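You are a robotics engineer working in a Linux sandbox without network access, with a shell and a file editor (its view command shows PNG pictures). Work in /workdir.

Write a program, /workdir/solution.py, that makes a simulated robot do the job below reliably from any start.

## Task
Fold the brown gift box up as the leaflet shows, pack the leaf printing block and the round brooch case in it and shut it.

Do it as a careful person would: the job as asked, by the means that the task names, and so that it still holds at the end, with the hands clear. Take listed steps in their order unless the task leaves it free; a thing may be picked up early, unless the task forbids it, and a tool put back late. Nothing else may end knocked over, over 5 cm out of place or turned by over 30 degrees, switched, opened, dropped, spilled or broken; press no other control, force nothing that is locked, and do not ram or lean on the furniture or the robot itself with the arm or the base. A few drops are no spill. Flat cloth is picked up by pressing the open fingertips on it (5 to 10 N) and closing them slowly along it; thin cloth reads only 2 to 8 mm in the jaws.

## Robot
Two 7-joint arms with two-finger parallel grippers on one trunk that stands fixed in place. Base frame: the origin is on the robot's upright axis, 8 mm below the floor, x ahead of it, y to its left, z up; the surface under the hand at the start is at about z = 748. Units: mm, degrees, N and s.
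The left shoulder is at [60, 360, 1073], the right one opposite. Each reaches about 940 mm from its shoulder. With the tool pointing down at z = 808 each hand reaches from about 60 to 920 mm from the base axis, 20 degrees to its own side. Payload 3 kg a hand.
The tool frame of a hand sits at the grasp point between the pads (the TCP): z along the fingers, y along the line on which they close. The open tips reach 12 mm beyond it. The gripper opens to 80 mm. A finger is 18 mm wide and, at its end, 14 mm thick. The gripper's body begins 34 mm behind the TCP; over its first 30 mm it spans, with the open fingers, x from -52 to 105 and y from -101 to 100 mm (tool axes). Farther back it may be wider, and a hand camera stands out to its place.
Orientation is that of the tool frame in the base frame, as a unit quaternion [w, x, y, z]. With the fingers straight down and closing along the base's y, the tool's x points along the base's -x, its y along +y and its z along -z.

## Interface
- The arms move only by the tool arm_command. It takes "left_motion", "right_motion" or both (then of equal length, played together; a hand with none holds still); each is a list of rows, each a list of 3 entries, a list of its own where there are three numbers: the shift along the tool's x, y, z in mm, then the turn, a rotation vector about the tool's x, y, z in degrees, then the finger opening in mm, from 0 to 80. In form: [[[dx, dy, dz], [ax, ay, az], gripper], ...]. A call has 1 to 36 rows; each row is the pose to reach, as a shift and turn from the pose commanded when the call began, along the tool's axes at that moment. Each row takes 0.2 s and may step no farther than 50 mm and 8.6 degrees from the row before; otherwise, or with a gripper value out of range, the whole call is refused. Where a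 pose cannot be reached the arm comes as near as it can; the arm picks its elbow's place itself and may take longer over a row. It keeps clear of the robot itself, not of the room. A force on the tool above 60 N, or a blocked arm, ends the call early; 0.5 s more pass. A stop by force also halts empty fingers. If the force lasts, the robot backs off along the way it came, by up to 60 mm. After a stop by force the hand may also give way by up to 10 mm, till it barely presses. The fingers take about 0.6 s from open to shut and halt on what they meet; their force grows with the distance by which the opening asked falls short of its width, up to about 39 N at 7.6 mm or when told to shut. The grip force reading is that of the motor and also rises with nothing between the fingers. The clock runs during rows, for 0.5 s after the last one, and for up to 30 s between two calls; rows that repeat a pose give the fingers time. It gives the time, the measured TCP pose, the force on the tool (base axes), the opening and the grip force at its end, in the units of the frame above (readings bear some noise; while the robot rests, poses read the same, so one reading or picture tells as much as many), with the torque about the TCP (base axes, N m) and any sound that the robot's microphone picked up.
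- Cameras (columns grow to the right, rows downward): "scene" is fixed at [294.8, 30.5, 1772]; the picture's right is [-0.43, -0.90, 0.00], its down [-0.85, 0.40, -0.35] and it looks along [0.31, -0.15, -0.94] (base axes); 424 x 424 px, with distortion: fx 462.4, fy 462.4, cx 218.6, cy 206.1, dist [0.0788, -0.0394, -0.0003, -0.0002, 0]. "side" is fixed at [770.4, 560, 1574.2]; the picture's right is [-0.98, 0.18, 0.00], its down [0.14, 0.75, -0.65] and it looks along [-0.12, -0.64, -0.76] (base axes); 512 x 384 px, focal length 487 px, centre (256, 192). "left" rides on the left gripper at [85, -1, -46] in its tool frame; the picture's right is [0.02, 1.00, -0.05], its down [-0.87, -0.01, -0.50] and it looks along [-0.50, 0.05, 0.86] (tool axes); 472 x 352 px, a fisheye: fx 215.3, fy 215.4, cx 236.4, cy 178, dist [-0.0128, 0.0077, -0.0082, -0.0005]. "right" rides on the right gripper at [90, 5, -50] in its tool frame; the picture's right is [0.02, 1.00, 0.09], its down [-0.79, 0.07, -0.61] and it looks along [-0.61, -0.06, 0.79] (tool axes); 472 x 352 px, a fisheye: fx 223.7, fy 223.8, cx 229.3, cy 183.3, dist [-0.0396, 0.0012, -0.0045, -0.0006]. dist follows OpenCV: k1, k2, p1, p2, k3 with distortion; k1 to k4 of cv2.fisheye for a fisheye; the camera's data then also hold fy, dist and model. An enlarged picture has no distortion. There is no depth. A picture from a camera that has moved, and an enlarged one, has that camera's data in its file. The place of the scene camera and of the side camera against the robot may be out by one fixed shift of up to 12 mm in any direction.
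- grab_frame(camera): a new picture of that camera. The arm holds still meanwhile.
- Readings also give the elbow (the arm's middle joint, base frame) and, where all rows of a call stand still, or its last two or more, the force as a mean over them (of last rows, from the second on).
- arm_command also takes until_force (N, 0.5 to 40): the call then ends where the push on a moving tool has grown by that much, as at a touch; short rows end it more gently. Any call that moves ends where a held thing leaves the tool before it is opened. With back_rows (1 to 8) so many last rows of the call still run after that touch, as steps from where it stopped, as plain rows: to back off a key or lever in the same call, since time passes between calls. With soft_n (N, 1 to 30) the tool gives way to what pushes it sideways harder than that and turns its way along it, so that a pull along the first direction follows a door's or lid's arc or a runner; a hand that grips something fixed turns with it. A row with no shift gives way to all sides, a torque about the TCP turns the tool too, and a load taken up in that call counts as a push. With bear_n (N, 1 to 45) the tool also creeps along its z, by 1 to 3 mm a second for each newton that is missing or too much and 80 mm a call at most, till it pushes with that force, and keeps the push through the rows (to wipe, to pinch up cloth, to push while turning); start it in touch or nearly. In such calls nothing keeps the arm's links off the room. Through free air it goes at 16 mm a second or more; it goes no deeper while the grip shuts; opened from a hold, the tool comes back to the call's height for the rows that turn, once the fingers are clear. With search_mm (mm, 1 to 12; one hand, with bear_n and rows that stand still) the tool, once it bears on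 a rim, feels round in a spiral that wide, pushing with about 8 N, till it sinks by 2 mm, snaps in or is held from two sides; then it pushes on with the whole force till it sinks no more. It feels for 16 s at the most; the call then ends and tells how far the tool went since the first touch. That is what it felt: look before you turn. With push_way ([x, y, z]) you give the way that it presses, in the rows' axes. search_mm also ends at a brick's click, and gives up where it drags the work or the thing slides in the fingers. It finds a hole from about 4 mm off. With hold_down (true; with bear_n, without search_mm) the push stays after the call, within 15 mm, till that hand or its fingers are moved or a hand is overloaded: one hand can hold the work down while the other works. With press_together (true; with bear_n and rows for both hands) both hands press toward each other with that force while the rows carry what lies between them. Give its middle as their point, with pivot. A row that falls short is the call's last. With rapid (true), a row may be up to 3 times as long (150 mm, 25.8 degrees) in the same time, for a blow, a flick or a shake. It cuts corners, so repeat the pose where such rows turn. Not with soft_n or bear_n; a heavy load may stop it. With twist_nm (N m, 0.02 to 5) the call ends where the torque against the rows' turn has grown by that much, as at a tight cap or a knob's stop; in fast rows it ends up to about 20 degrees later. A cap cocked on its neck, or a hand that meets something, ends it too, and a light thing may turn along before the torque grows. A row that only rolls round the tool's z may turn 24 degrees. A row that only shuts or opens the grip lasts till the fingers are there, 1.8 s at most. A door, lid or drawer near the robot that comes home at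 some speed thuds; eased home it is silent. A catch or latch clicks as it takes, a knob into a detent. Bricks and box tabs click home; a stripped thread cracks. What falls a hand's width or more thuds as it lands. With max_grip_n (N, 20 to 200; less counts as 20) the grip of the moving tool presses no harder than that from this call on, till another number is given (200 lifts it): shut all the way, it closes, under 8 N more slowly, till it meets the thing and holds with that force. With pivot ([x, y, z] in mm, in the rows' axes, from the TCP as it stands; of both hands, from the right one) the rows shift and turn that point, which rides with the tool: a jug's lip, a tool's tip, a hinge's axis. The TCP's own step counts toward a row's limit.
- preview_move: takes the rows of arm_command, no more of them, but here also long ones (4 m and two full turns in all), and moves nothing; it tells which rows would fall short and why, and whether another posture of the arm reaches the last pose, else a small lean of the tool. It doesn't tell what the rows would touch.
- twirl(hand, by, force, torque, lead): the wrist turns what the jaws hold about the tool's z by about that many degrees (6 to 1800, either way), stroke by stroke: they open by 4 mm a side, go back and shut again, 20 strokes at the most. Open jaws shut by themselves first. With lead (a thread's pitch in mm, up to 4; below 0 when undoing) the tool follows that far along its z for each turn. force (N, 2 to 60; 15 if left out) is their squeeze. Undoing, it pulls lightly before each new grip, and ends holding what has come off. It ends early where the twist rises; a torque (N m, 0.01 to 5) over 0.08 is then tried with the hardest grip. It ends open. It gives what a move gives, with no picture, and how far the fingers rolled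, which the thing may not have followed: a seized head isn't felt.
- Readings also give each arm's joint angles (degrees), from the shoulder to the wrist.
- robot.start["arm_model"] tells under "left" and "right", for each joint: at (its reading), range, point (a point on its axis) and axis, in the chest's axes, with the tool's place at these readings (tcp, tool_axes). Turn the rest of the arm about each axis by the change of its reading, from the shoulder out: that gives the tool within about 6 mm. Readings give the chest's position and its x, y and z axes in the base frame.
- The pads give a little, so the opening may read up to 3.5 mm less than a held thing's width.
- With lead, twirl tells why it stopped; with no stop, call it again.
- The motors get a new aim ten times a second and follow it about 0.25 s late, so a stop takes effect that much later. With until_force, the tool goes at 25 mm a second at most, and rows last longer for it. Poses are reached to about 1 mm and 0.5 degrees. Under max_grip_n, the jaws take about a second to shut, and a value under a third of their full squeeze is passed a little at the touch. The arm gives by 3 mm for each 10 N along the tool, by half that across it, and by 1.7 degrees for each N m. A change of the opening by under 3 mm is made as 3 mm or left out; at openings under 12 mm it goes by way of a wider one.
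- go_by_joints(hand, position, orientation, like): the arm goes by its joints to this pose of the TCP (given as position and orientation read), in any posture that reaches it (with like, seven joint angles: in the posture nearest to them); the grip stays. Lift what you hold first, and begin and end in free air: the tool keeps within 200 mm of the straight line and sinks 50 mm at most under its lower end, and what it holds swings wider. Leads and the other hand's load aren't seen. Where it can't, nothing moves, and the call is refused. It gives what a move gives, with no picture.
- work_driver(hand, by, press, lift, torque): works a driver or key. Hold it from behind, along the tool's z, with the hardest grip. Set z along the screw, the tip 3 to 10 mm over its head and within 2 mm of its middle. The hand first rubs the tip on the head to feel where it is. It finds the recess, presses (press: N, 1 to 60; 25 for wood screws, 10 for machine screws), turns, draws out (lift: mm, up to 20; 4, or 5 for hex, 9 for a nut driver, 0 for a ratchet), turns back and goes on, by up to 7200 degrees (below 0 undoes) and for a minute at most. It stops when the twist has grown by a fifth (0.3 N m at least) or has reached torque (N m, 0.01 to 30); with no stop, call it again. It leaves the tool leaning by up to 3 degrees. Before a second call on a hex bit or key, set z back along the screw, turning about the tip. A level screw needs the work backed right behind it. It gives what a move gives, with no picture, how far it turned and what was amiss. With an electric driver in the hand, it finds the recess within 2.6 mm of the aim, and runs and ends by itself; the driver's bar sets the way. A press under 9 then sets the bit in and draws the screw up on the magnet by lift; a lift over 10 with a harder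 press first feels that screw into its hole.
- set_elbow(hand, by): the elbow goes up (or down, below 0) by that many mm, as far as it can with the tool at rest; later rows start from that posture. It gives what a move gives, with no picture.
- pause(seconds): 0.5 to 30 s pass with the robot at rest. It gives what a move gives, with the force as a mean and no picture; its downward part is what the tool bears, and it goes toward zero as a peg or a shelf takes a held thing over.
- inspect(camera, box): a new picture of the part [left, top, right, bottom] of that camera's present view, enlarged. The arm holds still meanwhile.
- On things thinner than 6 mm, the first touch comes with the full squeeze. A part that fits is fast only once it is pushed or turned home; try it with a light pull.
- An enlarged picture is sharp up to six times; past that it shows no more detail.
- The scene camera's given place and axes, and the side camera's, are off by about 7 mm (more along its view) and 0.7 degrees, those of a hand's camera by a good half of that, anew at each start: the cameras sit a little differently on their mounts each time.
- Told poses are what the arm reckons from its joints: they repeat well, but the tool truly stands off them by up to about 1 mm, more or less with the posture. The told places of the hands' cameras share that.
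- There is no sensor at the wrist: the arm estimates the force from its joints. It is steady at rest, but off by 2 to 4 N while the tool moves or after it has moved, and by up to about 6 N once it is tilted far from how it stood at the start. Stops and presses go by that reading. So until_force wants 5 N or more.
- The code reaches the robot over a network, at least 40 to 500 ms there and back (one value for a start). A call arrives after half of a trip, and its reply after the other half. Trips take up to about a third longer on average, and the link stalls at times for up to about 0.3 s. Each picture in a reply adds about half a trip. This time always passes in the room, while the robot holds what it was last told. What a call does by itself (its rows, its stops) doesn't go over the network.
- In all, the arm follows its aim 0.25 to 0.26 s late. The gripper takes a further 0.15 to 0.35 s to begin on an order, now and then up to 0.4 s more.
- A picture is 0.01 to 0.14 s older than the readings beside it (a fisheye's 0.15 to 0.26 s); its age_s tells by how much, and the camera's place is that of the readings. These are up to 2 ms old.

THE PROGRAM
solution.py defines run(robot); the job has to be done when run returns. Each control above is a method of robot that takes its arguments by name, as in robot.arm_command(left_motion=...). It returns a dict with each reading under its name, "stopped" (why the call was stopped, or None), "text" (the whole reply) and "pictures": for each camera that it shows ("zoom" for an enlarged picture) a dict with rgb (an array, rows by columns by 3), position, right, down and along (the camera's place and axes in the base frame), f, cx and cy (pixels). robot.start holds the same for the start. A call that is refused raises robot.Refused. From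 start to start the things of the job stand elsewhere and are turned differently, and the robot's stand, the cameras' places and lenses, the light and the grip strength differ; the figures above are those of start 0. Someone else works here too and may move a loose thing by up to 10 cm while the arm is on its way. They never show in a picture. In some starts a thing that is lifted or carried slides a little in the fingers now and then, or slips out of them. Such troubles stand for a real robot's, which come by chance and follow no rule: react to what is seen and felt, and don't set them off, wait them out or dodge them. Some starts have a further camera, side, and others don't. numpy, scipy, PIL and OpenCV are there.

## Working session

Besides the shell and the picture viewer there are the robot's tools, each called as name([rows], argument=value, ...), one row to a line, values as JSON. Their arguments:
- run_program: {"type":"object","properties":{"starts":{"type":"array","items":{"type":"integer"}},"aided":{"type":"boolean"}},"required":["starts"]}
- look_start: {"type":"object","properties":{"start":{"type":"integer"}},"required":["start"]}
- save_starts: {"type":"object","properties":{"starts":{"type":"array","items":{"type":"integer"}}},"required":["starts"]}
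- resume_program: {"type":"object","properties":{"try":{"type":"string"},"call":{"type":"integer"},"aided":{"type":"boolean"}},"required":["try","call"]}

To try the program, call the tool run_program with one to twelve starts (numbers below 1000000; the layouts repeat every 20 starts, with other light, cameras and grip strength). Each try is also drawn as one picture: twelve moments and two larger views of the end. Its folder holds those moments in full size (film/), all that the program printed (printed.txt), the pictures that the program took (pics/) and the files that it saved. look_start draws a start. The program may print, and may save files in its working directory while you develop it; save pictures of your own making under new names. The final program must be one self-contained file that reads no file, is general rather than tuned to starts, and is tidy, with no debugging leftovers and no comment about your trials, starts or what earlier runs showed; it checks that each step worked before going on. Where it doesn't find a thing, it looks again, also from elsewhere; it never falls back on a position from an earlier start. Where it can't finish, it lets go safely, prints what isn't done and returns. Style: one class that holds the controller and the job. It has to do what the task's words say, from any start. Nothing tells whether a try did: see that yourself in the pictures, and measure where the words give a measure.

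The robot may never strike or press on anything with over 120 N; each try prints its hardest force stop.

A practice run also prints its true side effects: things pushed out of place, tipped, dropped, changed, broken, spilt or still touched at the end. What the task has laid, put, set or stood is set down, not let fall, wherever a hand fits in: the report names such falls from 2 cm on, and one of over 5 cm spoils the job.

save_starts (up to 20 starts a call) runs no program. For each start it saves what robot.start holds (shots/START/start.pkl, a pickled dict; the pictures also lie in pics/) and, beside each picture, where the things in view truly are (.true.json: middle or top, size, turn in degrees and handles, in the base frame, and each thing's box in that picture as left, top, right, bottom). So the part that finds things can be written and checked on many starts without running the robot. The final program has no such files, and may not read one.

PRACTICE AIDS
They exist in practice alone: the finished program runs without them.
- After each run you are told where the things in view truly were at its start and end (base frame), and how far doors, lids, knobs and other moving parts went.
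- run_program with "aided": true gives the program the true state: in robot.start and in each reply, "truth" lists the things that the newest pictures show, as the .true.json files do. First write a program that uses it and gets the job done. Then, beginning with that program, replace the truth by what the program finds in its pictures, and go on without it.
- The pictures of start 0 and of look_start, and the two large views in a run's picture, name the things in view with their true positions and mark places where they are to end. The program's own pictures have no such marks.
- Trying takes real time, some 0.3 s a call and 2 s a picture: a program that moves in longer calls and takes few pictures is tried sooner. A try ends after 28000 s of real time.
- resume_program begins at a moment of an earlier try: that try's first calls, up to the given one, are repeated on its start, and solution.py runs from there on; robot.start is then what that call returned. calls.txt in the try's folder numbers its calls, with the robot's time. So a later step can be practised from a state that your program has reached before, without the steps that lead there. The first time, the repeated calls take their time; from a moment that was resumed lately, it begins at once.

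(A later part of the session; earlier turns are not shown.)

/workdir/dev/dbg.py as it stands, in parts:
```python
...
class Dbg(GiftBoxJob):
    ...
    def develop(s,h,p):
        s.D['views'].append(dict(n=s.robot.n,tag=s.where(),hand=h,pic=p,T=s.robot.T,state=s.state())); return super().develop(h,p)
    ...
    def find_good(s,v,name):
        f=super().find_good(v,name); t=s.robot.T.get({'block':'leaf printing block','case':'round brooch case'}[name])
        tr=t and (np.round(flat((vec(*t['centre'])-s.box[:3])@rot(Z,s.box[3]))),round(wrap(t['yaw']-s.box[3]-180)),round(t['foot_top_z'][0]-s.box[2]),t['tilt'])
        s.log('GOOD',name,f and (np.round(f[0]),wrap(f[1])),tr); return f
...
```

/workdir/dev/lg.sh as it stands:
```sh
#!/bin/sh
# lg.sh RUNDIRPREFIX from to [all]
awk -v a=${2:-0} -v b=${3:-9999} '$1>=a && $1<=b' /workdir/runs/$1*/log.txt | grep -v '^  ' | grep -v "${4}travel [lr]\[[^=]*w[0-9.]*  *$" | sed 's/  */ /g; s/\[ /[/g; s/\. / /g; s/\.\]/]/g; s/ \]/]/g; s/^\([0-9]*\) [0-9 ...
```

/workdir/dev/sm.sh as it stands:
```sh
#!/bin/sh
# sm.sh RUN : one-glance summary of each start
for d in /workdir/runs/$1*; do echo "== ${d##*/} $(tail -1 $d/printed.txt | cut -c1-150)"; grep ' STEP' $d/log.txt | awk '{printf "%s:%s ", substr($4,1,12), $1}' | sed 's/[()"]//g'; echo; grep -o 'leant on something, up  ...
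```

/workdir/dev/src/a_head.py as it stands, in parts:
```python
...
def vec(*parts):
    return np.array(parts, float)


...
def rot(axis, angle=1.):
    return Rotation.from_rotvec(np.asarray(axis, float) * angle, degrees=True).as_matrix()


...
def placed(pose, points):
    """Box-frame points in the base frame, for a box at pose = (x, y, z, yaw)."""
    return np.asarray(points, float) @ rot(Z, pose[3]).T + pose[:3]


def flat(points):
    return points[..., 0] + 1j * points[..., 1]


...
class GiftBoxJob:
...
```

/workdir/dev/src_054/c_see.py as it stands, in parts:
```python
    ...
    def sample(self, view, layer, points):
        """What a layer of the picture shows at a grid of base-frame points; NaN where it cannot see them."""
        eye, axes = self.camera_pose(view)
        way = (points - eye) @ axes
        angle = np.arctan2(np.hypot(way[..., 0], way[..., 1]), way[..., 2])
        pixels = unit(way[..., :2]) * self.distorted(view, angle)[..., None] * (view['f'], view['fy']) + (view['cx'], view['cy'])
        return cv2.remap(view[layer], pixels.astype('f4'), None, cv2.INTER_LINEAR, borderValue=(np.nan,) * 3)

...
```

run_program(starts=[100,101,102,103,105,108,116], aided=true)

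```text
start 100: the program ran to its end; ended at 1329 s after 503 calls; force stops 0; side effects: none; picture: runs/057_start100/film.png
truly, at the start (base frame, mm): brown gift box middle [540.0, -99.0, 749.0], turned 165.0 degrees; leaf printing block middle [658.0, 158.0, 769.0], turned -32.0 degrees; brown gift box inside top [540.0, -100.0, 751.0], turned 165.0 degrees; round brooch case middle [561.0, 231.0, 768.0], turned 146.0 degrees; goods board middle [618.0, 183.0, 754.0], turned -122.0 degrees; brown gift box back wall middle [512.0, -201.0, 749.0], turned to -0.0 degrees (shut 90.0, open 0.0); brown gift box right back ear middle [415.0, -174.0, 749.0], turned to 0.0 degrees (shut 90.0, open 0.0); brown gift box lid middle [485.0, -298.0, 749.0], turned to 0.0 degrees (shut 90.0, open 0.0); brown gift box right lid wing middle [396.0, -277.0, 749.0], turned to 0.0 degrees (shut 90.0, open 0.0); brown gift box right side middle [443.0, -72.0, 749.0], turned to -0.0 degrees (shut 90.0, open 0.0); brown gift box inner wall middle [583.0, 57.0, 749.0], turned to 0.0 degrees (shut 90.0, open 0.0); brown gift box left back ear middle [609.0, -228.0, 749.0], turned to 0.0 degrees (shut 90.0, open 0.0); brown gift box left lid wing middle [572.0, -326.0, 749.0], turned to 0.0 degrees (shut 90.0, open 0.0); brown gift box right front ear middle [471.0, 32.0, 749.0], turned to -0.0 degrees (shut 90.0, open 0.0); brown gift box wall top middle [576.0, 31.0, 749.0], turned to -0.0 degrees (shut 90.0, open 0.0); brown gift box left side middle [638.0, -126.0, 749.0], turned to -0.0 degrees (shut 90.0, open 0.0)
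truly, at the end (base frame, mm): brown gift box middle [546.0, -67.0, 749.0], turned -175.0 degrees; leaf printing block middle [548.0, -51.0, 760.0], turned 6.0 degrees; brown gift box inside top [546.0, -68.0, 751.0], turned -175.0 degrees; round brooch case middle [535.0, -115.0, 759.0], turned 138.0 degrees; brown gift box back wall middle [553.0, -149.0, 774.0], turned to 87.4 degrees (shut 90.0, open 0.0); brown gift box right back ear middle [504.0, -149.0, 774.0], turned to 89.4 degrees (shut 90.0, open 0.0); brown gift box left back ear middle [602.0, -141.0, 774.0], turned to 89.4 degrees (shut 90.0, open 0.0); brown gift box lid middle [546.0, -74.0, 798.0], turned to 93.0 degrees (shut 90.0, open 0.0); brown gift box right lid wing middle [474.0, -77.0, 779.0], turned to 90.4 degrees (shut 90.0, open 0.0); brown gift box left lid wing middle [618.0, -64.0, 779.0], turned to 90.2 degrees (shut 90.0, open 0.0); brown gift box right side middle [469.0, -73.0, 774.0], turned to 89.6 degrees (shut 90.0, open 0.0); brown gift box left side middle [622.0, -60.0, 774.0], turned to 89.6 degrees (shut 90.0, open 0.0); brown gift box wall top middle [539.0, 12.0, 798.0], turned to 91.0 degrees (shut 90.0, open 0.0); brown gift box lid flap middle [540.0, 3.0, 777.0], turned to 86.7 degrees (shut 90.0, open 0.0); brown gift box inner wall middle [539.0, 8.0, 774.0], turned to 88.2 degrees (shut 90.0, open 0.0); brown gift box front wall middle [539.0, 15.0, 774.0], turned to 89.4 degrees (shut 90.0, open 0.0)
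truly, parts that move: brown gift box back wall turns from 90 (shut) to 0 (open) degrees: -0 at the start, -0.5 to 90.5 on the way, 87.4 at the end; brown gift box right back ear turns from 90 (shut) to 0 (open) degrees: 0 at the start, -18.7 to 150.7 on the way, 89.4 at the end; brown gift box lid turns from 90 (shut) to 0 (open) degrees: 0 at the start, 0 to 93 on the way, 93 at the end; brown gift box right lid wing turns from 90 (shut) to 0 (open) degrees: 0 at the start, 0 to 151.6 on the way, 90.4 at the end; brown gift box right side turns from 90 (shut) to 0 (open) degrees: -0 at the start, -0 to 145.2 on the way, 89.6 at the end; brown gift box inner wall turns from 90 (shut) to 0 (open) degrees: 0 at the start, -7.6 to 112.5 on the way, 88.2 at the end; brown gift box left back ear turns from 90 (shut) to 0 (open) degrees: 0 at the start, -15.3 to 150 on the way, 89.4 at the end; brown gift box left lid wing turns from 90 (shut) to 0 (open) degrees: 0 at the start, 0 to 151.2 on the way, 90.2 at the end
Stopped: the lid does not stay shut. Not done: shutting the lid.

start 101: the program ran to its end; ended at 1281 s after 505 calls; force stops 0; side effects: none; picture: runs/057_start101/film.png
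truly, at the start (base frame, mm): brown gift box middle [411.0, -136.0, 740.0], turned -167.0 degrees; leaf printing block middle [510.0, 138.0, 760.0], turned -120.0 degrees; brown gift box inside top [411.0, -137.0, 741.0], turned -167.0 degrees; round brooch case middle [453.0, 234.0, 759.0], turned -54.0 degrees; goods board middle [495.0, 176.0, 745.0], turned -155.0 degrees; brown gift box left back ear middle [532.0, -217.0, 740.0], turned to 0.0 degrees (shut 90.0, open 0.0); brown gift box left side middle [510.0, -114.0, 740.0], turned to -0.0 degrees (shut 90.0, open 0.0); brown gift box back wall middle [434.0, -239.0, 740.0], turned to -0.0 degrees (shut 90.0, open 0.0); brown gift box left lid wing middle [545.0, -321.0, 740.0], turned to 0.0 degrees (shut 90.0, open 0.0); brown gift box lid middle [456.0, -338.0, 740.0], turned to 0.0 degrees (shut 90.0, open 0.0); brown gift box left front ear middle [486.0, -9.0, 740.0], turned to -0.0 degrees (shut 90.0, open 0.0); brown gift box right back ear middle [335.0, -261.0, 740.0], turned to 0.0 degrees (shut 90.0, open 0.0); brown gift box front wall middle [388.0, -32.0, 740.0], turned to -0.0 degrees (shut 90.0, open 0.0); brown gift box right side middle [312.0, -158.0, 740.0], turned to -0.0 degrees (shut 90.0, open 0.0); gift box leaflet middle [806.0, -202.0, 871.0], turned -67.0 degrees; brown gift box wall top middle [382.0, -5.0, 740.0], turned to -0.0 degrees (shut 90.0, open 0.0)
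truly, at the end (base frame, mm): brown gift box middle [500.0, -113.0, 740.0], turned -174.0 degrees; leaf printing block middle [505.0, -94.0, 750.0], turned 6.0 degrees; brown gift box inside top [500.0, -115.0, 741.0], turned -174.0 degrees; round brooch case middle [493.0, -159.0, 749.0], turned -64.0 degrees; brown gift box back wall middle [508.0, -196.0, 764.0], turned to 87.4 degrees (shut 90.0, open 0.0); brown gift box right back ear middle [459.0, -197.0, 764.0], turned to 89.4 degrees (shut 90.0, open 0.0); brown gift box left back ear middle [556.0, -187.0, 764.0], turned to 89.4 degrees (shut 90.0, open 0.0); brown gift box lid middle [500.0, -121.0, 789.0], turned to 92.6 degrees (shut 90.0, open 0.0); brown gift box right lid wing middle [429.0, -125.0, 770.0], turned to 91.5 degrees (shut 90.0, open 0.0); brown gift box left lid wing middle [571.0, -110.0, 770.0], turned to 90.7 degrees (shut 90.0, open 0.0); brown gift box right side middle [423.0, -121.0, 764.0], turned to 89.6 degrees (shut 90.0, open 0.0); brown gift box left side middle [576.0, -106.0, 764.0], turned to 89.6 degrees (shut 90.0, open 0.0); brown gift box wall top middle [492.0, -35.0, 789.0], turned to 91.6 degrees (shut 90.0, open 0.0); gift box leaflet middle [806.0, -202.0, 871.0], turned -67.0 degrees; brown gift box lid flap middle [492.0, -44.0, 769.0], turned to 87.0 degrees (shut 90.0, open 0.0); brown gift box inner wall middle [492.0, -39.0, 764.0], turned to 87.6 degrees (shut 90.0, open 0.0)
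truly, parts that move: brown gift box left back ear turns from 90 (shut) to 0 (open) degrees: 0 at the start, -21.9 to 150.1 on the way, 89.4 at the end; brown gift box left side turns from 90 (shut) to 0 (open) degrees: -0 at the start, -0 to 145.9 on the way, 89.6 at the end; brown gift box back wall turns from 90 (shut) to 0 (open) degrees: -0 at the start, -0.5 to 90.5 on the way, 87.4 at the end; brown gift box left lid wing turns from 90 (shut) to 0 (open) degrees: 0 at the start, 0 to 152.1 on the way, 90.7 at the end; brown gift box lid turns from 90 (shut) to 0 (open) degrees: 0 at the start, 0 to 92.7 on the way, 92.6 at the end; brown gift box left front ear turns from 90 (shut) to 0 (open) degrees: -0 at the start, -21.5 to 147.5 on the way, 89.6 at the end; brown gift box right back ear turns from 90 (shut) to 0 (open) degrees: 0 at the start, -20.8 to 149.2 on the way, 89.4 at the end; brown gift box front wall turns from 90 (shut) to 0 (open) degrees: -0 at the start, -0.4 to 90.9 on the way, 89.4 at the end
Stopped: the lid does not stay shut. Not done: shutting the lid.

start 102: the program ran to its end; ended at 1384 s after 522 calls; force stops 1, the hardest at 60 N; side effects: none; picture: runs/057_start102/film.png
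truly, at the start (base frame, mm): brown gift box middle [464.0, -36.0, 741.0], turned -168.0 degrees; leaf printing block middle [513.0, 226.0, 760.0], turned 87.0 degrees; brown gift box inside top [464.0, -37.0, 743.0], turned -168.0 degrees; round brooch case middle [414.0, 262.0, 761.0], turned 90.0 degrees; brown gift box back wall middle [485.0, -140.0, 741.0], turned to -0.0 degrees (shut 90.0, open 0.0); brown gift box left side middle [563.0, -15.0, 741.0], turned to -0.0 degrees (shut 90.0, open 0.0); brown gift box right side middle [365.0, -56.0, 741.0], turned to -0.0 degrees (shut 90.0, open 0.0); brown gift box left back ear middle [584.0, -119.0, 741.0], turned to 0.0 degrees (shut 90.0, open 0.0); brown gift box front wall middle [442.0, 68.0, 741.0], turned to -0.0 degrees (shut 90.0, open 0.0); brown gift box right back ear middle [386.0, -160.0, 741.0], turned to 0.0 degrees (shut 90.0, open 0.0); brown gift box left front ear middle [541.0, 90.0, 741.0], turned to -0.0 degrees (shut 90.0, open 0.0); brown gift box wall top middle [436.0, 96.0, 741.0], turned to -0.0 degrees (shut 90.0, open 0.0); goods board middle [455.0, 244.0, 746.0], turned -98.0 degrees; brown gift box right front ear middle [343.0, 49.0, 741.0], turned to -0.0 degrees (shut 90.0, open 0.0); brown gift box lid middle [506.0, -239.0, 741.0], turned to 0.0 degrees (shut 90.0, open 0.0); gift box leaflet middle [762.0, -48.0, 872.0], turned -79.0 degrees
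truly, at the end (base frame, mm): brown gift box middle [487.0, 8.0, 741.0], turned -179.0 degrees; leaf printing block middle [490.0, 25.0, 751.0], turned -179.0 degrees; brown gift box inside top [488.0, 6.0, 743.0], turned -179.0 degrees; round brooch case middle [475.0, -37.0, 751.0], turned 77.0 degrees; brown gift box back wall middle [489.0, -75.0, 766.0], turned to 87.4 degrees (shut 90.0, open 0.0); brown gift box right back ear middle [440.0, -72.0, 766.0], turned to 89.4 degrees (shut 90.0, open 0.0); brown gift box left back ear middle [538.0, -70.0, 766.0], turned to 89.4 degrees (shut 90.0, open 0.0); brown gift box lid middle [488.0, 0.0, 791.0], turned to 92.2 degrees (shut 90.0, open 0.0); brown gift box right lid wing middle [416.0, 2.0, 772.0], turned to 92.3 degrees (shut 90.0, open 0.0); brown gift box left lid wing middle [559.0, 5.0, 772.0], turned to 91.0 degrees (shut 90.0, open 0.0); brown gift box right side middle [411.0, 6.0, 766.0], turned to 89.6 degrees (shut 90.0, open 0.0); brown gift box left side middle [564.0, 9.0, 766.0], turned to 89.6 degrees (shut 90.0, open 0.0); brown gift box wall top middle [486.0, 86.0, 790.0], turned to 90.6 degrees (shut 90.0, open 0.0); gift box leaflet middle [762.0, -48.0, 872.0], turned -79.0 degrees; brown gift box lid flap middle [486.0, 78.0, 771.0], turned to 87.4 degrees (shut 90.0, open 0.0); brown gift box inner wall middle [486.0, 82.0, 766.0], turned to 88.6 degrees (shut 90.0, open 0.0)
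truly, parts that move: brown gift box back wall turns from 90 (shut) to 0 (open) degrees: -0 at the start, -0.4 to 90.5 on the way, 87.4 at the end; brown gift box left side turns from 90 (shut) to 0 (open) degrees: -0 at the start, -0 to 144.4 on the way, 89.6 at the end; brown gift box right side turns from 90 (shut) to 0 (open) degrees: -0 at the start, -0 to 145.4 on the way, 89.6 at the end; brown gift box left back ear turns from 90 (shut) to 0 (open) degrees: 0 at the start, -18.2 to 150.8 on the way, 89.4 at the end; brown gift box front wall turns from 90 (shut) to 0 (open) degrees: -0 at the start, -0.6 to 91.2 on the way, 89.4 at the end; brown gift box right back ear turns from 90 (shut) to 0 (open) degrees: 0 at the start, -20.8 to 149.1 on the way, 89.4 at the end; brown gift box left front ear turns from 90 (shut) to 0 (open) degrees: -0 at the start, -17.9 to 148.3 on the way, 89.6 at the end; brown gift box wall top turns from 90 (shut) to 0 (open) degrees: -0 at the start, -0.3 to 94.3 on the way, 90.6 at the end
Stopped: the lid does not stay shut. Not done: shutting the lid.

start 103: the program ran to its end; ended at 1207 s after 477 calls; force stops 0; side effects: none; picture: runs/057_start103/film.png
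truly, at the start (base frame, mm): brown gift box middle [390.0, -199.0, 732.0], turned -176.0 degrees; leaf printing block middle [575.0, 52.0, 752.0], turned 155.0 degrees; brown gift box inside top [390.0, -201.0, 734.0], turned -176.0 degrees; round brooch case middle [536.0, 140.0, 752.0], turned 42.0 degrees; goods board middle [582.0, 100.0, 737.0], turned -154.0 degrees; brown gift box inner wall middle [378.0, -38.0, 732.0], turned to 0.0 degrees (shut 90.0, open 0.0); brown gift box left front ear middle [483.0, -84.0, 732.0], turned to -0.0 degrees (shut 90.0, open 0.0); brown gift box wall top middle [380.0, -65.0, 732.0], turned to -0.0 degrees (shut 90.0, open 0.0); brown gift box front wall middle [382.0, -93.0, 732.0], turned to -0.0 degrees (shut 90.0, open 0.0); brown gift box left lid wing middle [497.0, -402.0, 732.0], turned to 0.0 degrees (shut 90.0, open 0.0); brown gift box left back ear middle [499.0, -297.0, 732.0], turned to 0.0 degrees (shut 90.0, open 0.0); brown gift box left side middle [491.0, -191.0, 732.0], turned to -0.0 degrees (shut 90.0, open 0.0); brown gift box right front ear middle [281.0, -99.0, 732.0], turned to -0.0 degrees (shut 90.0, open 0.0); brown gift box lid middle [406.0, -406.0, 732.0], turned to 0.0 degrees (shut 90.0, open 0.0); brown gift box lid flap middle [413.0, -502.0, 732.0], turned to 0.0 degrees (shut 90.0, open 0.0); brown gift box back wall middle [398.0, -305.0, 732.0], turned to -0.0 degrees (shut 90.0, open 0.0)
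truly, at the end (base frame, mm): brown gift box middle [495.0, -184.0, 732.0], turned -178.0 degrees; leaf printing block middle [499.0, -166.0, 742.0], turned -177.0 degrees; brown gift box inside top [495.0, -185.0, 734.0], turned -178.0 degrees; round brooch case middle [484.0, -230.0, 742.0], turned 32.0 degrees; brown gift box back wall middle [497.0, -266.0, 757.0], turned to 87.4 degrees (shut 90.0, open 0.0); brown gift box right back ear middle [448.0, -264.0, 757.0], turned to 89.4 degrees (shut 90.0, open 0.0); brown gift box left back ear middle [546.0, -260.0, 757.0], turned to 89.4 degrees (shut 90.0, open 0.0); brown gift box lid middle [495.0, -191.0, 781.0], turned to 92.7 degrees (shut 90.0, open 0.0); brown gift box right lid wing middle [423.0, -190.0, 762.0], turned to 92.3 degrees (shut 90.0, open 0.0); brown gift box left lid wing middle [566.0, -185.0, 762.0], turned to 90.7 degrees (shut 90.0, open 0.0); brown gift box right side middle [418.0, -186.0, 757.0], turned to 89.6 degrees (shut 90.0, open 0.0); brown gift box left side middle [571.0, -181.0, 757.0], turned to 89.6 degrees (shut 90.0, open 0.0); brown gift box wall top middle [492.0, -105.0, 781.0], turned to 91.0 degrees (shut 90.0, open 0.0); brown gift box lid flap middle [492.0, -113.0, 761.0], turned to 87.0 degrees (shut 90.0, open 0.0); brown gift box inner wall middle [492.0, -109.0, 757.0], turned to 88.1 degrees (shut 90.0, open 0.0); brown gift box front wall middle [492.0, -102.0, 757.0], turned to 89.4 degrees (shut 90.0, open 0.0)
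truly, parts that move: brown gift box inner wall turns from 90 (shut) to 0 (open) degrees: 0 at the start, 0 to 106.6 on the way, 88.1 at the end; brown gift box left front ear turns from 90 (shut) to 0 (open) degrees: -0 at the start, -16.1 to 147.7 on the way, 89.6 at the end; brown gift box wall top turns from 90 (shut) to 0 (open) degrees: -0 at the start, -0.3 to 97.8 on the way, 91 at the end; brown gift box front wall turns from 90 (shut) to 0 (open) degrees: -0 at the start, -0.7 to 90.6 on the way, 89.4 at the end; brown gift box left lid wing turns from 90 (shut) to 0 (open) degrees: 0 at the start, 0 to 152.1 on the way, 90.7 at the end; brown gift box left back ear turns from 90 (shut) to 0 (open) degrees: 0 at the start, -16.5 to 150.2 on the way, 89.4 at the end; brown gift box left side turns from 90 (shut) to 0 (open) degrees: -0 at the start, -0 to 143.5 on the way, 89.6 at the end; brown gift box right front ear turns from 90 (shut) to 0 (open) degrees: -0 at the start, -24.4 to 147.4 on the way, 89.6 at the end
Stopped: the lid does not stay shut. Not done: shutting the lid.

start 105: the program ran to its end; ended at 1304 s after 510 calls; force stops 0; side effects: none; picture: runs/057_start105/film.png
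truly, at the start (base frame, mm): brown gift box middle [494.0, -148.0, 742.0], turned 124.0 degrees; leaf printing block middle [610.0, 148.0, 760.0], turned 98.0 degrees; brown gift box inside top [493.0, -149.0, 744.0], turned 124.0 degrees; round brooch case middle [571.0, 251.0, 761.0], turned 47.0 degrees; gift box leaflet middle [814.0, -162.0, 873.0], turned -90.0 degrees; brown gift box left front ear middle [640.0, -173.0, 742.0], turned to -0.0 degrees (shut 90.0, open 0.0); goods board middle [599.0, 183.0, 746.0], turned -148.0 degrees; brown gift box left side middle [550.0, -232.0, 742.0], turned to -0.0 degrees (shut 90.0, open 0.0); brown gift box front wall middle [583.0, -89.0, 742.0], turned to -0.0 degrees (shut 90.0, open 0.0); brown gift box wall top middle [606.0, -74.0, 742.0], turned to -0.0 degrees (shut 90.0, open 0.0); brown gift box inner wall middle [629.0, -58.0, 742.0], turned to 0.0 degrees (shut 90.0, open 0.0); brown gift box left back ear middle [462.0, -291.0, 742.0], turned to 0.0 degrees (shut 90.0, open 0.0); brown gift box right front ear middle [528.0, -4.0, 742.0], turned to -0.0 degrees (shut 90.0, open 0.0); brown gift box back wall middle [406.0, -207.0, 742.0], turned to -0.0 degrees (shut 90.0, open 0.0); brown gift box right side middle [438.0, -64.0, 742.0], turned to -0.0 degrees (shut 90.0, open 0.0)
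truly, at the end (base frame, mm): brown gift box middle [533.0, -95.0, 742.0], turned 179.0 degrees; leaf printing block middle [539.0, -77.0, 752.0], turned 179.0 degrees; brown gift box inside top [533.0, -97.0, 744.0], turned 179.0 degrees; round brooch case middle [520.0, -138.0, 752.0], turned 36.0 degrees; brown gift box back wall middle [531.0, -178.0, 767.0], turned to 87.5 degrees (shut 90.0, open 0.0); brown gift box left back ear middle [581.0, -175.0, 767.0], turned to 89.4 degrees (shut 90.0, open 0.0); brown gift box right back ear middle [482.0, -172.0, 767.0], turned to 89.4 degrees (shut 90.0, open 0.0); brown gift box lid middle [533.0, -102.0, 790.0], turned to 93.1 degrees (shut 90.0, open 0.0); brown gift box left lid wing middle [605.0, -101.0, 772.0], turned to 90.4 degrees (shut 90.0, open 0.0); brown gift box right lid wing middle [462.0, -97.0, 772.0], turned to 92.1 degrees (shut 90.0, open 0.0); brown gift box left side middle [610.0, -97.0, 767.0], turned to 89.6 degrees (shut 90.0, open 0.0); brown gift box right side middle [457.0, -93.0, 767.0], turned to 89.6 degrees (shut 90.0, open 0.0); brown gift box wall top middle [536.0, -16.0, 791.0], turned to 90.6 degrees (shut 90.0, open 0.0); brown gift box lid flap middle [535.0, -25.0, 770.0], turned to 86.6 degrees (shut 90.0, open 0.0); gift box leaflet middle [815.0, -162.0, 873.0], turned -90.0 degrees; brown gift box inner wall middle [535.0, -20.0, 767.0], turned to 88.6 degrees (shut 90.0, open 0.0)
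truly, parts that move: brown gift box left front ear turns from 90 (shut) to 0 (open) degrees: -0 at the start, -22.2 to 147.6 on the way, 89.6 at the end; brown gift box left side turns from 90 (shut) to 0 (open) degrees: -0 at the start, -0 to 145.8 on the way, 89.6 at the end; brown gift box front wall turns from 90 (shut) to 0 (open) degrees: -0 at the start, -1.2 to 90.8 on the way, 89.4 at the end; brown gift box wall top turns from 90 (shut) to 0 (open) degrees: -0 at the start, -0.3 to 94.6 on the way, 90.6 at the end; brown gift box inner wall turns from 90 (shut) to 0 (open) degrees: 0 at the start, -0.7 to 109.6 on the way, 88.6 at the end; brown gift box left back ear turns from 90 (shut) to 0 (open) degrees: 0 at the start, -22.5 to 151 on the way, 89.4 at the end; brown gift box right front ear turns from 90 (shut) to 0 (open) degrees: -0 at the start, -27.7 to 149.5 on the way, 89.6 at the end; brown gift box back wall turns from 90 (shut) to 0 (open) degrees: -0 at the start, -0.8 to 90.5 on the way, 87.5 at the end
Stopped: the lid does not stay shut. Not done: shutting the lid.

start 108: the program ran to its end; ended at 1301 s after 482 calls; force stops 1, the hardest at 80 N; side effects: none; picture: runs/057_start108/film.png
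truly, at the start (base frame, mm): brown gift box middle [405.0, -181.0, 740.0], turned -169.0 degrees; leaf printing block middle [391.0, 209.0, 759.0], turned -49.0 degrees; brown gift box inside top [405.0, -183.0, 741.0], turned -169.0 degrees; round brooch case middle [373.0, 317.0, 758.0], turned 110.0 degrees; brown gift box left back ear middle [524.0, -266.0, 740.0], turned to 0.0 degrees (shut 90.0, open 0.0); goods board middle [383.0, 273.0, 744.0], turned -178.0 degrees; brown gift box left lid wing middle [534.0, -370.0, 740.0], turned to 0.0 degrees (shut 90.0, open 0.0); brown gift box back wall middle [425.0, -285.0, 740.0], turned to -0.0 degrees (shut 90.0, open 0.0); brown gift box left side middle [504.0, -162.0, 740.0], turned to -0.0 degrees (shut 90.0, open 0.0); brown gift box lid middle [444.0, -384.0, 740.0], turned to 0.0 degrees (shut 90.0, open 0.0); brown gift box lid flap middle [463.0, -479.0, 740.0], turned to 0.0 degrees (shut 90.0, open 0.0); brown gift box right back ear middle [326.0, -304.0, 740.0], turned to 0.0 degrees (shut 90.0, open 0.0); gift box leaflet middle [709.0, -19.0, 871.0], turned -93.0 degrees; brown gift box right lid wing middle [356.0, -405.0, 740.0], turned to 0.0 degrees (shut 90.0, open 0.0); brown gift box left front ear middle [484.0, -56.0, 740.0], turned to -0.0 degrees (shut 90.0, open 0.0); brown gift box right side middle [306.0, -200.0, 740.0], turned to -0.0 degrees (shut 90.0, open 0.0)
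truly, at the end (base frame, mm): brown gift box middle [445.0, -181.0, 740.0], turned -168.0 degrees; leaf printing block middle [447.0, -162.0, 750.0], turned 13.0 degrees; brown gift box inside top [445.0, -182.0, 741.0], turned -168.0 degrees; round brooch case middle [441.0, -226.0, 749.0], turned 102.0 degrees; brown gift box back wall middle [461.0, -262.0, 764.0], turned to 87.4 degrees (shut 90.0, open 0.0); brown gift box right back ear middle [412.0, -268.0, 764.0], turned to 89.4 degrees (shut 90.0, open 0.0); brown gift box left back ear middle [509.0, -248.0, 764.0], turned to 89.4 degrees (shut 90.0, open 0.0); brown gift box lid middle [446.0, -188.0, 789.0], turned to 92.1 degrees (shut 90.0, open 0.0); brown gift box left lid wing middle [515.0, -170.0, 771.0], turned to 92.4 degrees (shut 90.0, open 0.0); brown gift box right lid wing middle [376.0, -199.0, 771.0], turned to 92.2 degrees (shut 90.0, open 0.0); brown gift box right side middle [370.0, -196.0, 764.0], turned to 89.6 degrees (shut 90.0, open 0.0); brown gift box left side middle [520.0, -165.0, 764.0], turned to 89.6 degrees (shut 90.0, open 0.0); brown gift box wall top middle [429.0, -104.0, 789.0], turned to 91.0 degrees (shut 90.0, open 0.0); brown gift box lid flap middle [430.0, -112.0, 770.0], turned to 87.5 degrees (shut 90.0, open 0.0); brown gift box inner wall middle [430.0, -108.0, 764.0], turned to 88.2 degrees (shut 90.0, open 0.0); brown gift box front wall middle [428.0, -101.0, 764.0], turned to 89.4 degrees (shut 90.0, open 0.0)
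truly, parts that move: brown gift box left back ear turns from 90 (shut) to 0 (open) degrees: 0 at the start, -25.7 to 149.8 on the way, 89.4 at the end; brown gift box left lid wing turns from 90 (shut) to 0 (open) degrees: 0 at the start, 0 to 154.8 on the way, 92.4 at the end; brown gift box back wall turns from 90 (shut) to 0 (open) degrees: -0 at the start, -0.5 to 90.5 on the way, 87.4 at the end; brown gift box left side turns from 90 (shut) to 0 (open) degrees: -0 at the start, -0 to 147 on the way, 89.6 at the end; brown gift box lid turns from 90 (shut) to 0 (open) degrees: 0 at the start, -1 to 92.2 on the way, 92.1 at the end; brown gift box lid flap turns from 90 (shut) to 0 (open) degrees: 0 at the start, -2.2 to 112 on the way, 87.5 at the end; brown gift box right back ear turns from 90 (shut) to 0 (open) degrees: 0 at the start, -20.9 to 150 on the way, 89.4 at the end; brown gift box right lid wing turns from 90 (shut) to 0 (open) degrees: 0 at the start, 0 to 154.6 on the way, 92.2 at the end
Stopped: the lid does not stay shut. Not done: shutting the lid.

start 116: the program ran to its end; ended at 1108 s after 465 calls; force stops 0; side effects: none; picture: runs/057_start116/film.png
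truly, at the start (base frame, mm): brown gift box middle [397.0, -202.0, 751.0], turned 162.0 degrees; leaf printing block middle [442.0, 141.0, 770.0], turned 85.0 degrees; brown gift box inside top [396.0, -203.0, 752.0], turned 162.0 degrees; round brooch case middle [353.0, 83.0, 770.0], turned 94.0 degrees; gift box leaflet middle [710.0, -253.0, 882.0], turned -89.0 degrees; goods board middle [400.0, 112.0, 756.0], turned -51.0 degrees; brown gift box inner wall middle [447.0, -48.0, 751.0], turned to 0.0 degrees (shut 90.0, open 0.0); brown gift box wall top middle [438.0, -74.0, 751.0], turned to -0.0 degrees (shut 90.0, open 0.0); brown gift box front wall middle [430.0, -101.0, 751.0], turned to -0.0 degrees (shut 90.0, open 0.0); brown gift box right front ear middle [334.0, -68.0, 751.0], turned to -0.0 degrees (shut 90.0, open 0.0); brown gift box left back ear middle [460.0, -334.0, 751.0], turned to 0.0 degrees (shut 90.0, open 0.0); brown gift box left front ear middle [526.0, -131.0, 751.0], turned to -0.0 degrees (shut 90.0, open 0.0); brown gift box left side middle [493.0, -233.0, 751.0], turned to -0.0 degrees (shut 90.0, open 0.0); brown gift box left lid wing middle [418.0, -430.0, 751.0], turned to 0.0 degrees (shut 90.0, open 0.0); brown gift box back wall middle [364.0, -303.0, 751.0], turned to -0.0 degrees (shut 90.0, open 0.0); brown gift box lid middle [332.0, -399.0, 751.0], turned to 0.0 degrees (shut 90.0, open 0.0)
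truly, at the end (base frame, mm): brown gift box middle [415.0, -231.0, 751.0], turned -175.0 degrees; leaf printing block middle [417.0, -214.0, 761.0], turned -176.0 degrees; brown gift box inside top [415.0, -233.0, 752.0], turned -175.0 degrees; round brooch case middle [405.0, -276.0, 761.0], turned 84.0 degrees; brown gift box lid flap middle [431.0, -406.0, 937.0], turned to 59.2 degrees (shut 90.0, open 0.0); brown gift box right lid wing middle [357.0, -374.0, 863.0], turned to 92.6 degrees (shut 90.0, open 0.0); brown gift box left lid wing middle [499.0, -361.0, 863.0], turned to 91.2 degrees (shut 90.0, open 0.0); brown gift box lid middle [429.0, -383.0, 852.0], turned to 21.3 degrees (shut 90.0, open 0.0); brown gift box wall top middle [408.0, -153.0, 800.0], turned to 88.2 degrees (shut 90.0, open 0.0); brown gift box right side middle [338.0, -238.0, 775.0], turned to 89.2 degrees (shut 90.0, open 0.0); brown gift box right back ear middle [373.0, -315.0, 776.0], turned to 86.8 degrees (shut 90.0, open 0.0); brown gift box inner wall middle [408.0, -157.0, 776.0], turned to 91.0 degrees (shut 90.0, open 0.0); brown gift box right front ear middle [360.0, -158.0, 776.0], turned to 89.6 degrees (shut 90.0, open 0.0); brown gift box front wall middle [407.0, -150.0, 775.0], turned to 89.4 degrees (shut 90.0, open 0.0); brown gift box left back ear middle [471.0, -305.0, 776.0], turned to 88.5 degrees (shut 90.0, open 0.0); brown gift box left side middle [491.0, -224.0, 775.0], turned to 89.5 degrees (shut 90.0, open 0.0)
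truly, parts that move: brown gift box inner wall turns from 90 (shut) to 0 (open) degrees: 0 at the start, 0 to 118.7 on the way, 91 at the end; brown gift box wall top turns from 90 (shut) to 0 (open) degrees: -0 at the start, -1.9 to 92.5 on the way, 88.2 at the end; brown gift box front wall turns from 90 (shut) to 0 (open) degrees: -0 at the start, -0.9 to 90.9 on the way, 89.4 at the end; brown gift box right front ear turns from 90 (shut) to 0 (open) degrees: -0 at the start, -27.8 to 149.1 on the way, 89.6 at the end; brown gift box left back ear turns from 90 (shut) to 0 (open) degrees: 0 at the start, -26.7 to 150.8 on the way, 88.5 at the end; brown gift box left front ear turns from 90 (shut) to 0 (open) degrees: -0 at the start, -26.3 to 146.6 on the way, 89.6 at the end; brown gift box left side turns from 90 (shut) to 0 (open) degrees: -0 at the start, -0 to 147.2 on the way, 89.5 at the end; brown gift box left lid wing turns from 90 (shut) to 0 (open) degrees: 0 at the start, 0 to 152.4 on the way, 91.2 at the end
Stopped: the case is not to be found. Not done: packing the block and the case, shutting the lid.
```

```bash
cd /workdir; dev/sm.sh 057
```

```text
== 057_start100 Stopped: the lid does not stay shut. Not done: shutting the lid.
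survey:0 feel_table:10 push_blank:13 calibrate_ca:38 fold_sides:58 fold_back_ea:120 fold_front_e:135 fold_front:165 tuck_front:191 lock_front:196 carry_tray:215 raise_back:229 fold_wings:273 fold_flap:311 stand_lid:327 pack_goods:335 shut_lid:418 
 1 held thing; lifts 6
== 057_start101 Stopped: the lid does not stay shut. Not done: shutting the lid.
survey:0 feel_table:10 push_blank:13 calibrate_ca:66 fold_sides:86 fold_back_ea:140 fold_front_e:155 fold_front:185 tuck_front:211 lock_front:215 carry_tray:225 raise_back:240 fold_wings:283 fold_flap:321 stand_lid:337 pack_goods:345 shut_lid:420 
 4 GAP2x; lifts 6
== 057_start102 Stopped: the lid does not stay shut. Not done: shutting the lid.
survey:0 feel_table:10 push_blank:13 calibrate_ca:48 fold_sides:68 fold_back_ea:121 fold_front_e:137 fold_front:167 tuck_front:194 lock_front:199 carry_tray:209 raise_back:224 fold_wings:267 fold_flap:305 stand_lid:320 pack_goods:328 shut_lid:435 
 1 held thing; lifts 6
== 057_start103 Stopped: the lid does not stay shut. Not done: shutting the lid.
survey:0 feel_table:10 push_blank:13 calibrate_ca:47 fold_sides:67 fold_back_ea:114 fold_front_e:129 fold_front:158 tuck_front:184 lock_front:189 carry_tray:199 raise_back:213 fold_wings:256 fold_flap:294 stand_lid:310 pack_goods:318 shut_lid:392 
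 4 GAP2x; 1 held thing; lifts 6
== 057_start105 Stopped: the lid does not stay shut. Not done: shutting the lid.
survey:0 feel_table:10 push_blank:13 calibrate_ca:62 fold_sides:82 fold_back_ea:136 fold_front_e:151 fold_front:181 tuck_front:207 lock_front:212 carry_tray:222 raise_back:237 fold_wings:281 fold_flap:318 stand_lid:333 pack_goods:341 shut_lid:424 
 1 held thing; lifts 6
== 057_start108 Stopped: the lid does not stay shut. Not done: shutting the lid.
survey:0 feel_table:10 push_blank:13 calibrate_ca:24 fold_sides:44 fold_back_ea:98 fold_front_e:115 fold_front:144 tuck_front:170 lock_front:181 carry_tray:191 raise_back:207 fold_wings:251 fold_flap:297 stand_lid:313 pack_goods:321 shut_lid:396 
 2 LIM4; lifts 6
== 057_start116 Stopped: the case is not to be found. Not done: packing the block and the case, shutting the lid.
survey:0 feel_table:10 push_blank:13 calibrate_ca:79 fold_sides:99 fold_back_ea:156 fold_front_e:173 fold_front:202 tuck_front:227 lock_front:232 carry_tray:242 raise_back:258 fold_wings:305 fold_flap:344 stand_lid:360 pack_goods:369 
 2 GAP-2; 2 GAP1x; 6 GAP2x; 5 LIM4; 1 held thing; lifts 6
```

```bash
cd /workdir; for d in runs/057*; do grep 'FIT.*shut_lid' $d/log.txt | sed 's/.*locate//; s/  */ /g' | head -1; done; for s in 102 108; do n=$(grep 'passed its' runs/057_start$s/log.txt | head -1 | cut -d' ' -f1); C=170 dev/lg.sh 057_start$s $((n-3)) $((n+4)); done; grep -A60 'STEP pack' runs/057_start116/log.txt | head -1; grep 'GOOD\|FIT.*pack' runs/057_start116/log.txt | tail -12 | sed 's/  */ /g' | cut -c1-110
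```

```text
 [545. -76. 4.] 0.98 85 85 err[-0.1 1.6 0.2 0.4]
 [ 501. -123. 6.] 0.96 84 87 err[ 0.4 1.5 -0.1 0. ]
 [490. -1. 1.] 0.97 84 87 err[ 1.3 0.8 -0.6 -0.6]
 [ 495. -191. 2.] 0.96 84 88 err[ 0.2 1.8 -0.8 0.6]
 [ 534. -103. -1.] 0.98 85 88 err[ 1.6 1.2 -0.7 -0.4]
 [ 446. -191. 11.] 0.97 84 88 err[-0.7 0.6 0.1 0.8]
441 travel l[0.4 81.9 57.4] F[2 2 -2] w49.9 sw51 err[0.9 0.5 -0.6 -0.3]
442 hold_wall l[0.2 81.5 50.9] F[0 3 24] w49.9 
444 roll_lid r[0.8 -165.4 47] F[1 1 -0] w79.6 WEAK1 row 26 (right hand): the force on the tool passed its limit at 60 N (the readings are from after the stop); the comman
445 roll_lid r[-0.9 -62.6 75.5] F[1 -2 -3] w79.6 Lbe=90 Rbe=90 bw=90 lid=35 tilt1
446 roll_lid l[0.5 82 51.4] F[2 0 19] w49.9 
447 roll_lid r[-0.8 -51.8 66.2] F[0 -3 0] w79.6 WEAK20 lid=58
448 roll_lid l[0.1 119.3 115.2] F[2 2 -2] w49.9 sw65 lid=55 err[0.3 -4.7 -0.6 -0.5] tilt0
175 tuck_front l[1.3 68.8 33] F[-9 13 52] w29.9 Lfe=91 Rfe=91 wt=80 iw=53
176 tuck_front l[1.4 76.2 32.9] F[-8 14 48] w13.9 Rfe=92 wt=82 iw=82
177 wait l[1.6 76.3 32.9] F[-9 14 49] w13.4 wt=79 iw=85
178 tuck_front l[2.7 71.6 32.5] F[-1 -1 2] w19.8 WEAK5 row 5 (left hand): the force on the tool passed its limit at 80 N (the readings are from after the stop); the comma
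179 tuck_front l[-0.3 70 11.1] F[-1 -3 1] w28.8 wt=85
180 tuck_front l[-0.7 78.1 13] F[-6 -2 -2] w9 fw=90 wt=73 iw=108 bw=1 err[-1 0 -0.1 0.4] tilt1
181 wait l[-0.6 78.1 13.1] F[-5 -2 -2] w9 
181 STEP lock_front 
182 lock_front l[-0.6 78.1 9.5] F[-10 10 25] w9 bw=0 tilt0
369 927s STEP pack_goods 
431 1048s FIT pack_goods/locate [ 415. -232. 5.] 0.91 38 26 err[ 0.2 -0.9 -0.5 -0.6]
434 1054s GOOD block ((3+22j), -3) ((3+18j), -1, 4, 0) 
437 1059s GOOD block ((6+19j), -3) ((3+18j), -1, 4, 0) 
440 1064s GOOD case ((-13-35j), 0) ((-14-43j), -101, 4, 0) 
443 1069s GOOD case None ((-14-43j), -101, 4, 0) 
446 1074s GOOD case None ((-14-43j), -101, 4, 0) 
449 1079s GOOD case None ((-14-43j), -101, 4, 0) 
452 1084s GOOD case ((-11-41j), 0) ((-14-43j), -101, 4, 0) 
455 1089s GOOD case None ((-14-43j), -101, 4, 0) 
458 1094s GOOD case ((-15-37j), 0) ((-14-43j), -101, 4, 0) 
461 1099s GOOD case None ((-14-43j), -101, 4, 0) 
 lying = {name: self.look_for(name) for name in GOODS}
```

```bash
cd /workdir && C=150 dev/lg.sh 057_start108 158 175; cat > dev/t20.py <<'E'
import sys,glob,pickle
src=''.join(open(f).read() for f in sorted(glob.glob('/workdir/dev/src/*.py'))); exec(src)
def load(run):
    D=pickle.load(open(glob.glob(f'/workdir/runs/{run}*/data.pkl')[0],'rb'))
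    class R: start=D['start']
    j=GiftBoxJob(R); j.clearance=D['clearance']; return D,j
def restore(j,v):
    j.__dict__.update(pickle.loads(v['state'])); return j.develop(v['hand'],v['pic'])
E
python3 - <<'E'
exec(open('/workdir/dev/t20.py').read())
D,j=load('057_start116'); ims=[]
for v in D['views']:
    if v['n'] in (440,443,452):
        view=restore(j,v); x,y=np.mgrid[-150:150:1.,-150:150:1.]
        view['raw']=v['pic']['rgb'].astype('f4'); g=placed(j.box,np.dstack([x,y,0*x+20]))
        im=np.nan_to_num(j.sample(view,'raw',g)); im[np.isnan(j.sample(view,'warmth',g))]*=.6; ims.append(im)
        print(v['n'],((view['position']-j.box[:3])@rot(Z,j.box[3])).round())
cv2.imwrite('/workdir/v/m.png',np.hstack(ims)[...,::-1].clip(0,255).astype('u1'))
E
```

```text
160 FIT [401 -114 4] 1.00 22 err[0.5 -0.6 -0.1 0.5]
162 pinch_end l[0.5 121.7 51.6] F[-1 2 -1] w60.3 fw=10 wt=21 iw=35
163 pinch_end l[0 146 32] F[-1 0 -2] w30.4 fw=6 wt=16 iw=24 bw=1 tilt1
164 grip l[0.2 143.6 32.5] F[0 -3 -2] w2.9 wt=21 iw=37 bw=2 tilt2
165 fold_front l[-0.1 83 87.1] F[-1 1 1] w2.6 Rs=86 Lfe=89 Rfe=89 fw=84 wt=4 iw=-2 bw=5 tilt5
166 wait l[-0.2 82.5 87.1] F[-2 1 0] w2.6 
167 fold_front l[0 115.9 77] F[-4 -3 -2] w2.6 Lfe=88 Rfe=88 fw=50 wt=13 iw=14
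168 grip l[0.7 116.1 77.4] F[-1 -2 -1] w41.8 fw=48 wt=11 iw=10 bw=0 tilt0
169 fold_front l[0 185.6 60.6] F[-1 1 -1] w41.8 
170 fold_front l[0.4 63.9 45.8] F[-4 2 2] w41.8 Ls=87 Lfe=93 Rfe=95 fw=91 wt=68 iw=30
170 STEP tuck_front 
171 tuck_front l[0.8 67.4 33] F[-6 9 31] w33.9 Ls=90 Rs=90 Lfe=92 Rfe=92 wt=92 iw=34
172 tuck_front l[0.8 69.2 32.8] F[-12 15 54] w29.9 wt=94 iw=38
173 tuck_front l[1 76 33.3] F[-10 12 48] w15 wt=90 iw=69
174 wait l[1.1 76.1 33.3] F[-10 12 47] w14.7 wt=89 iw=70
175 tuck_front l[1.3 68.8 33] F[-9 13 52] w29.9 Lfe=91 Rfe=91 wt=80 iw=53
440 [ 61. 239. 381.]
443 [ 80.  -9. 260.]
452 [121. -21. 380.]
```

View /workdir/v/m.png

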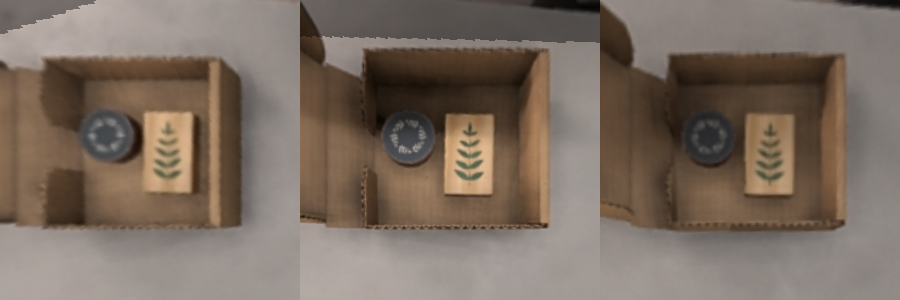

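```bash
cd /workdir && cat > dev/t21.py <<'E'
import sys,glob,pickle,re
t=open('/workdir/dev/t20.py').read().replace("exec(src)","src=src.replace('            middle += x[row, column]','            self.sc.append(round(score,2))\\n            middle += x[row, column]').replace('return (middle, angle) if','self.mid=middle; return (middle, angle) if'); exec(src)")
exec(t)
NM={'block':'leaf printing block','case':'round brooch case'}
for run in sys.argv[2:]:
    D,j=load(run); name=sys.argv[1]; out=[]
    for v in D['views']:
        if 'look_for' in v['tag'] and NM[name] in v['T']:
            view=restore(j,v); j.sc=[]; j.find_good(view,name)
            tr=flat((vec(*v['T'][NM[name]]['centre'])-j.box[:3])@rot(Z,j.box[3])); eye=(view['position']-j.box[:3])@rot(Z,j.box[3])
            if abs(flat(eye)-tr)<130 or eye[2]>300: out.append(('T' if abs(tr)<90 else 'b')+('H' if eye[2]>300 else '')+f"{j.sc[1]*100:.0f}"+(f"!{abs(j.mid-tr):.0f}" if abs(j.mid-tr)>10 else ''))
    print(run,*out,flush=True)
E
python3 dev/t21.py case 057_start116 057_start100 057_start101 057_start102 057_start103 057_start105 057_start108 > /tmp/a & python3 dev/t21.py case 054_start24 054_start26 054_start27 054_start31 054_start33 054_start35 053 > /tmp/b; wait; cat /tmp/a /tmp/b
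```

```text
057_start116 bH96 b94 bH96 b96 bH95 bH95 b96 TH75 T78 TH75 T47!163 TH58!22 TH58!407 TH85 T45!164 TH83 T46!162
057_start100 bH95 b87 bH94 b91 bH95 bH95 b90 TH69!12 TH40!400 TH39!353 TH84 T81 TH69!12 T83
057_start101 bH90 b89 bH91 b93 bH92 bH92 b93 TH79 T83 TH77 T82
057_start102 bH95 b94 bH94 b94 bH94 bH95 b95 bH94 bH95 b95 TH49!380 T84 TH46!426 TH46!584 TH45!588 TH89 T84
057_start103 bH96 b94 bH96 b95 bH96 bH95 b96 TH77 T85 TH78 T86
057_start105 bH94 b90 bH94 b92 bH94 bH94 b90 TH63!19 T88 TH64!17 TH36!578 TH38!359 TH86 T91
057_start108 bH88 b91 bH87 b92 bH87 bH88 b93 TH80!12 T81 TH81!13 T80
054_start24 bH91 b91 bH91 b92 bH92 bH91 b92 TH73!14 T81 TH71!14 T79
054_start26 bH94 b93 bH94 b95 bH95 bH95 b95 TH64 T79 TH63 TH46!311 TH47!429 TH78 T82
054_start27 bH94 b44!273 bH94 b94 bH93 bH93 b95 TH80 T83 TH78 T84
054_start31 bH87 b90 bH86 b93 bH89 bH88 b92 TH79!10 T82 TH78 T80
054_start33 bH93 b42!98 bH93 b92 TH79 TH76 TH76 TH51!444 TH36!267 TH77
054_start35 bH95 b93 bH95 b94 bH94 bH94 b95 TH78 T84 TH78 T87
053 bH90 b91 bH90 b89 TH48!137 TH46!138 TH45!406 TH39!251 TH88 T86 TH41!152 T80 TH43!161 TH43!405 TH48!373 TH88 T85
```

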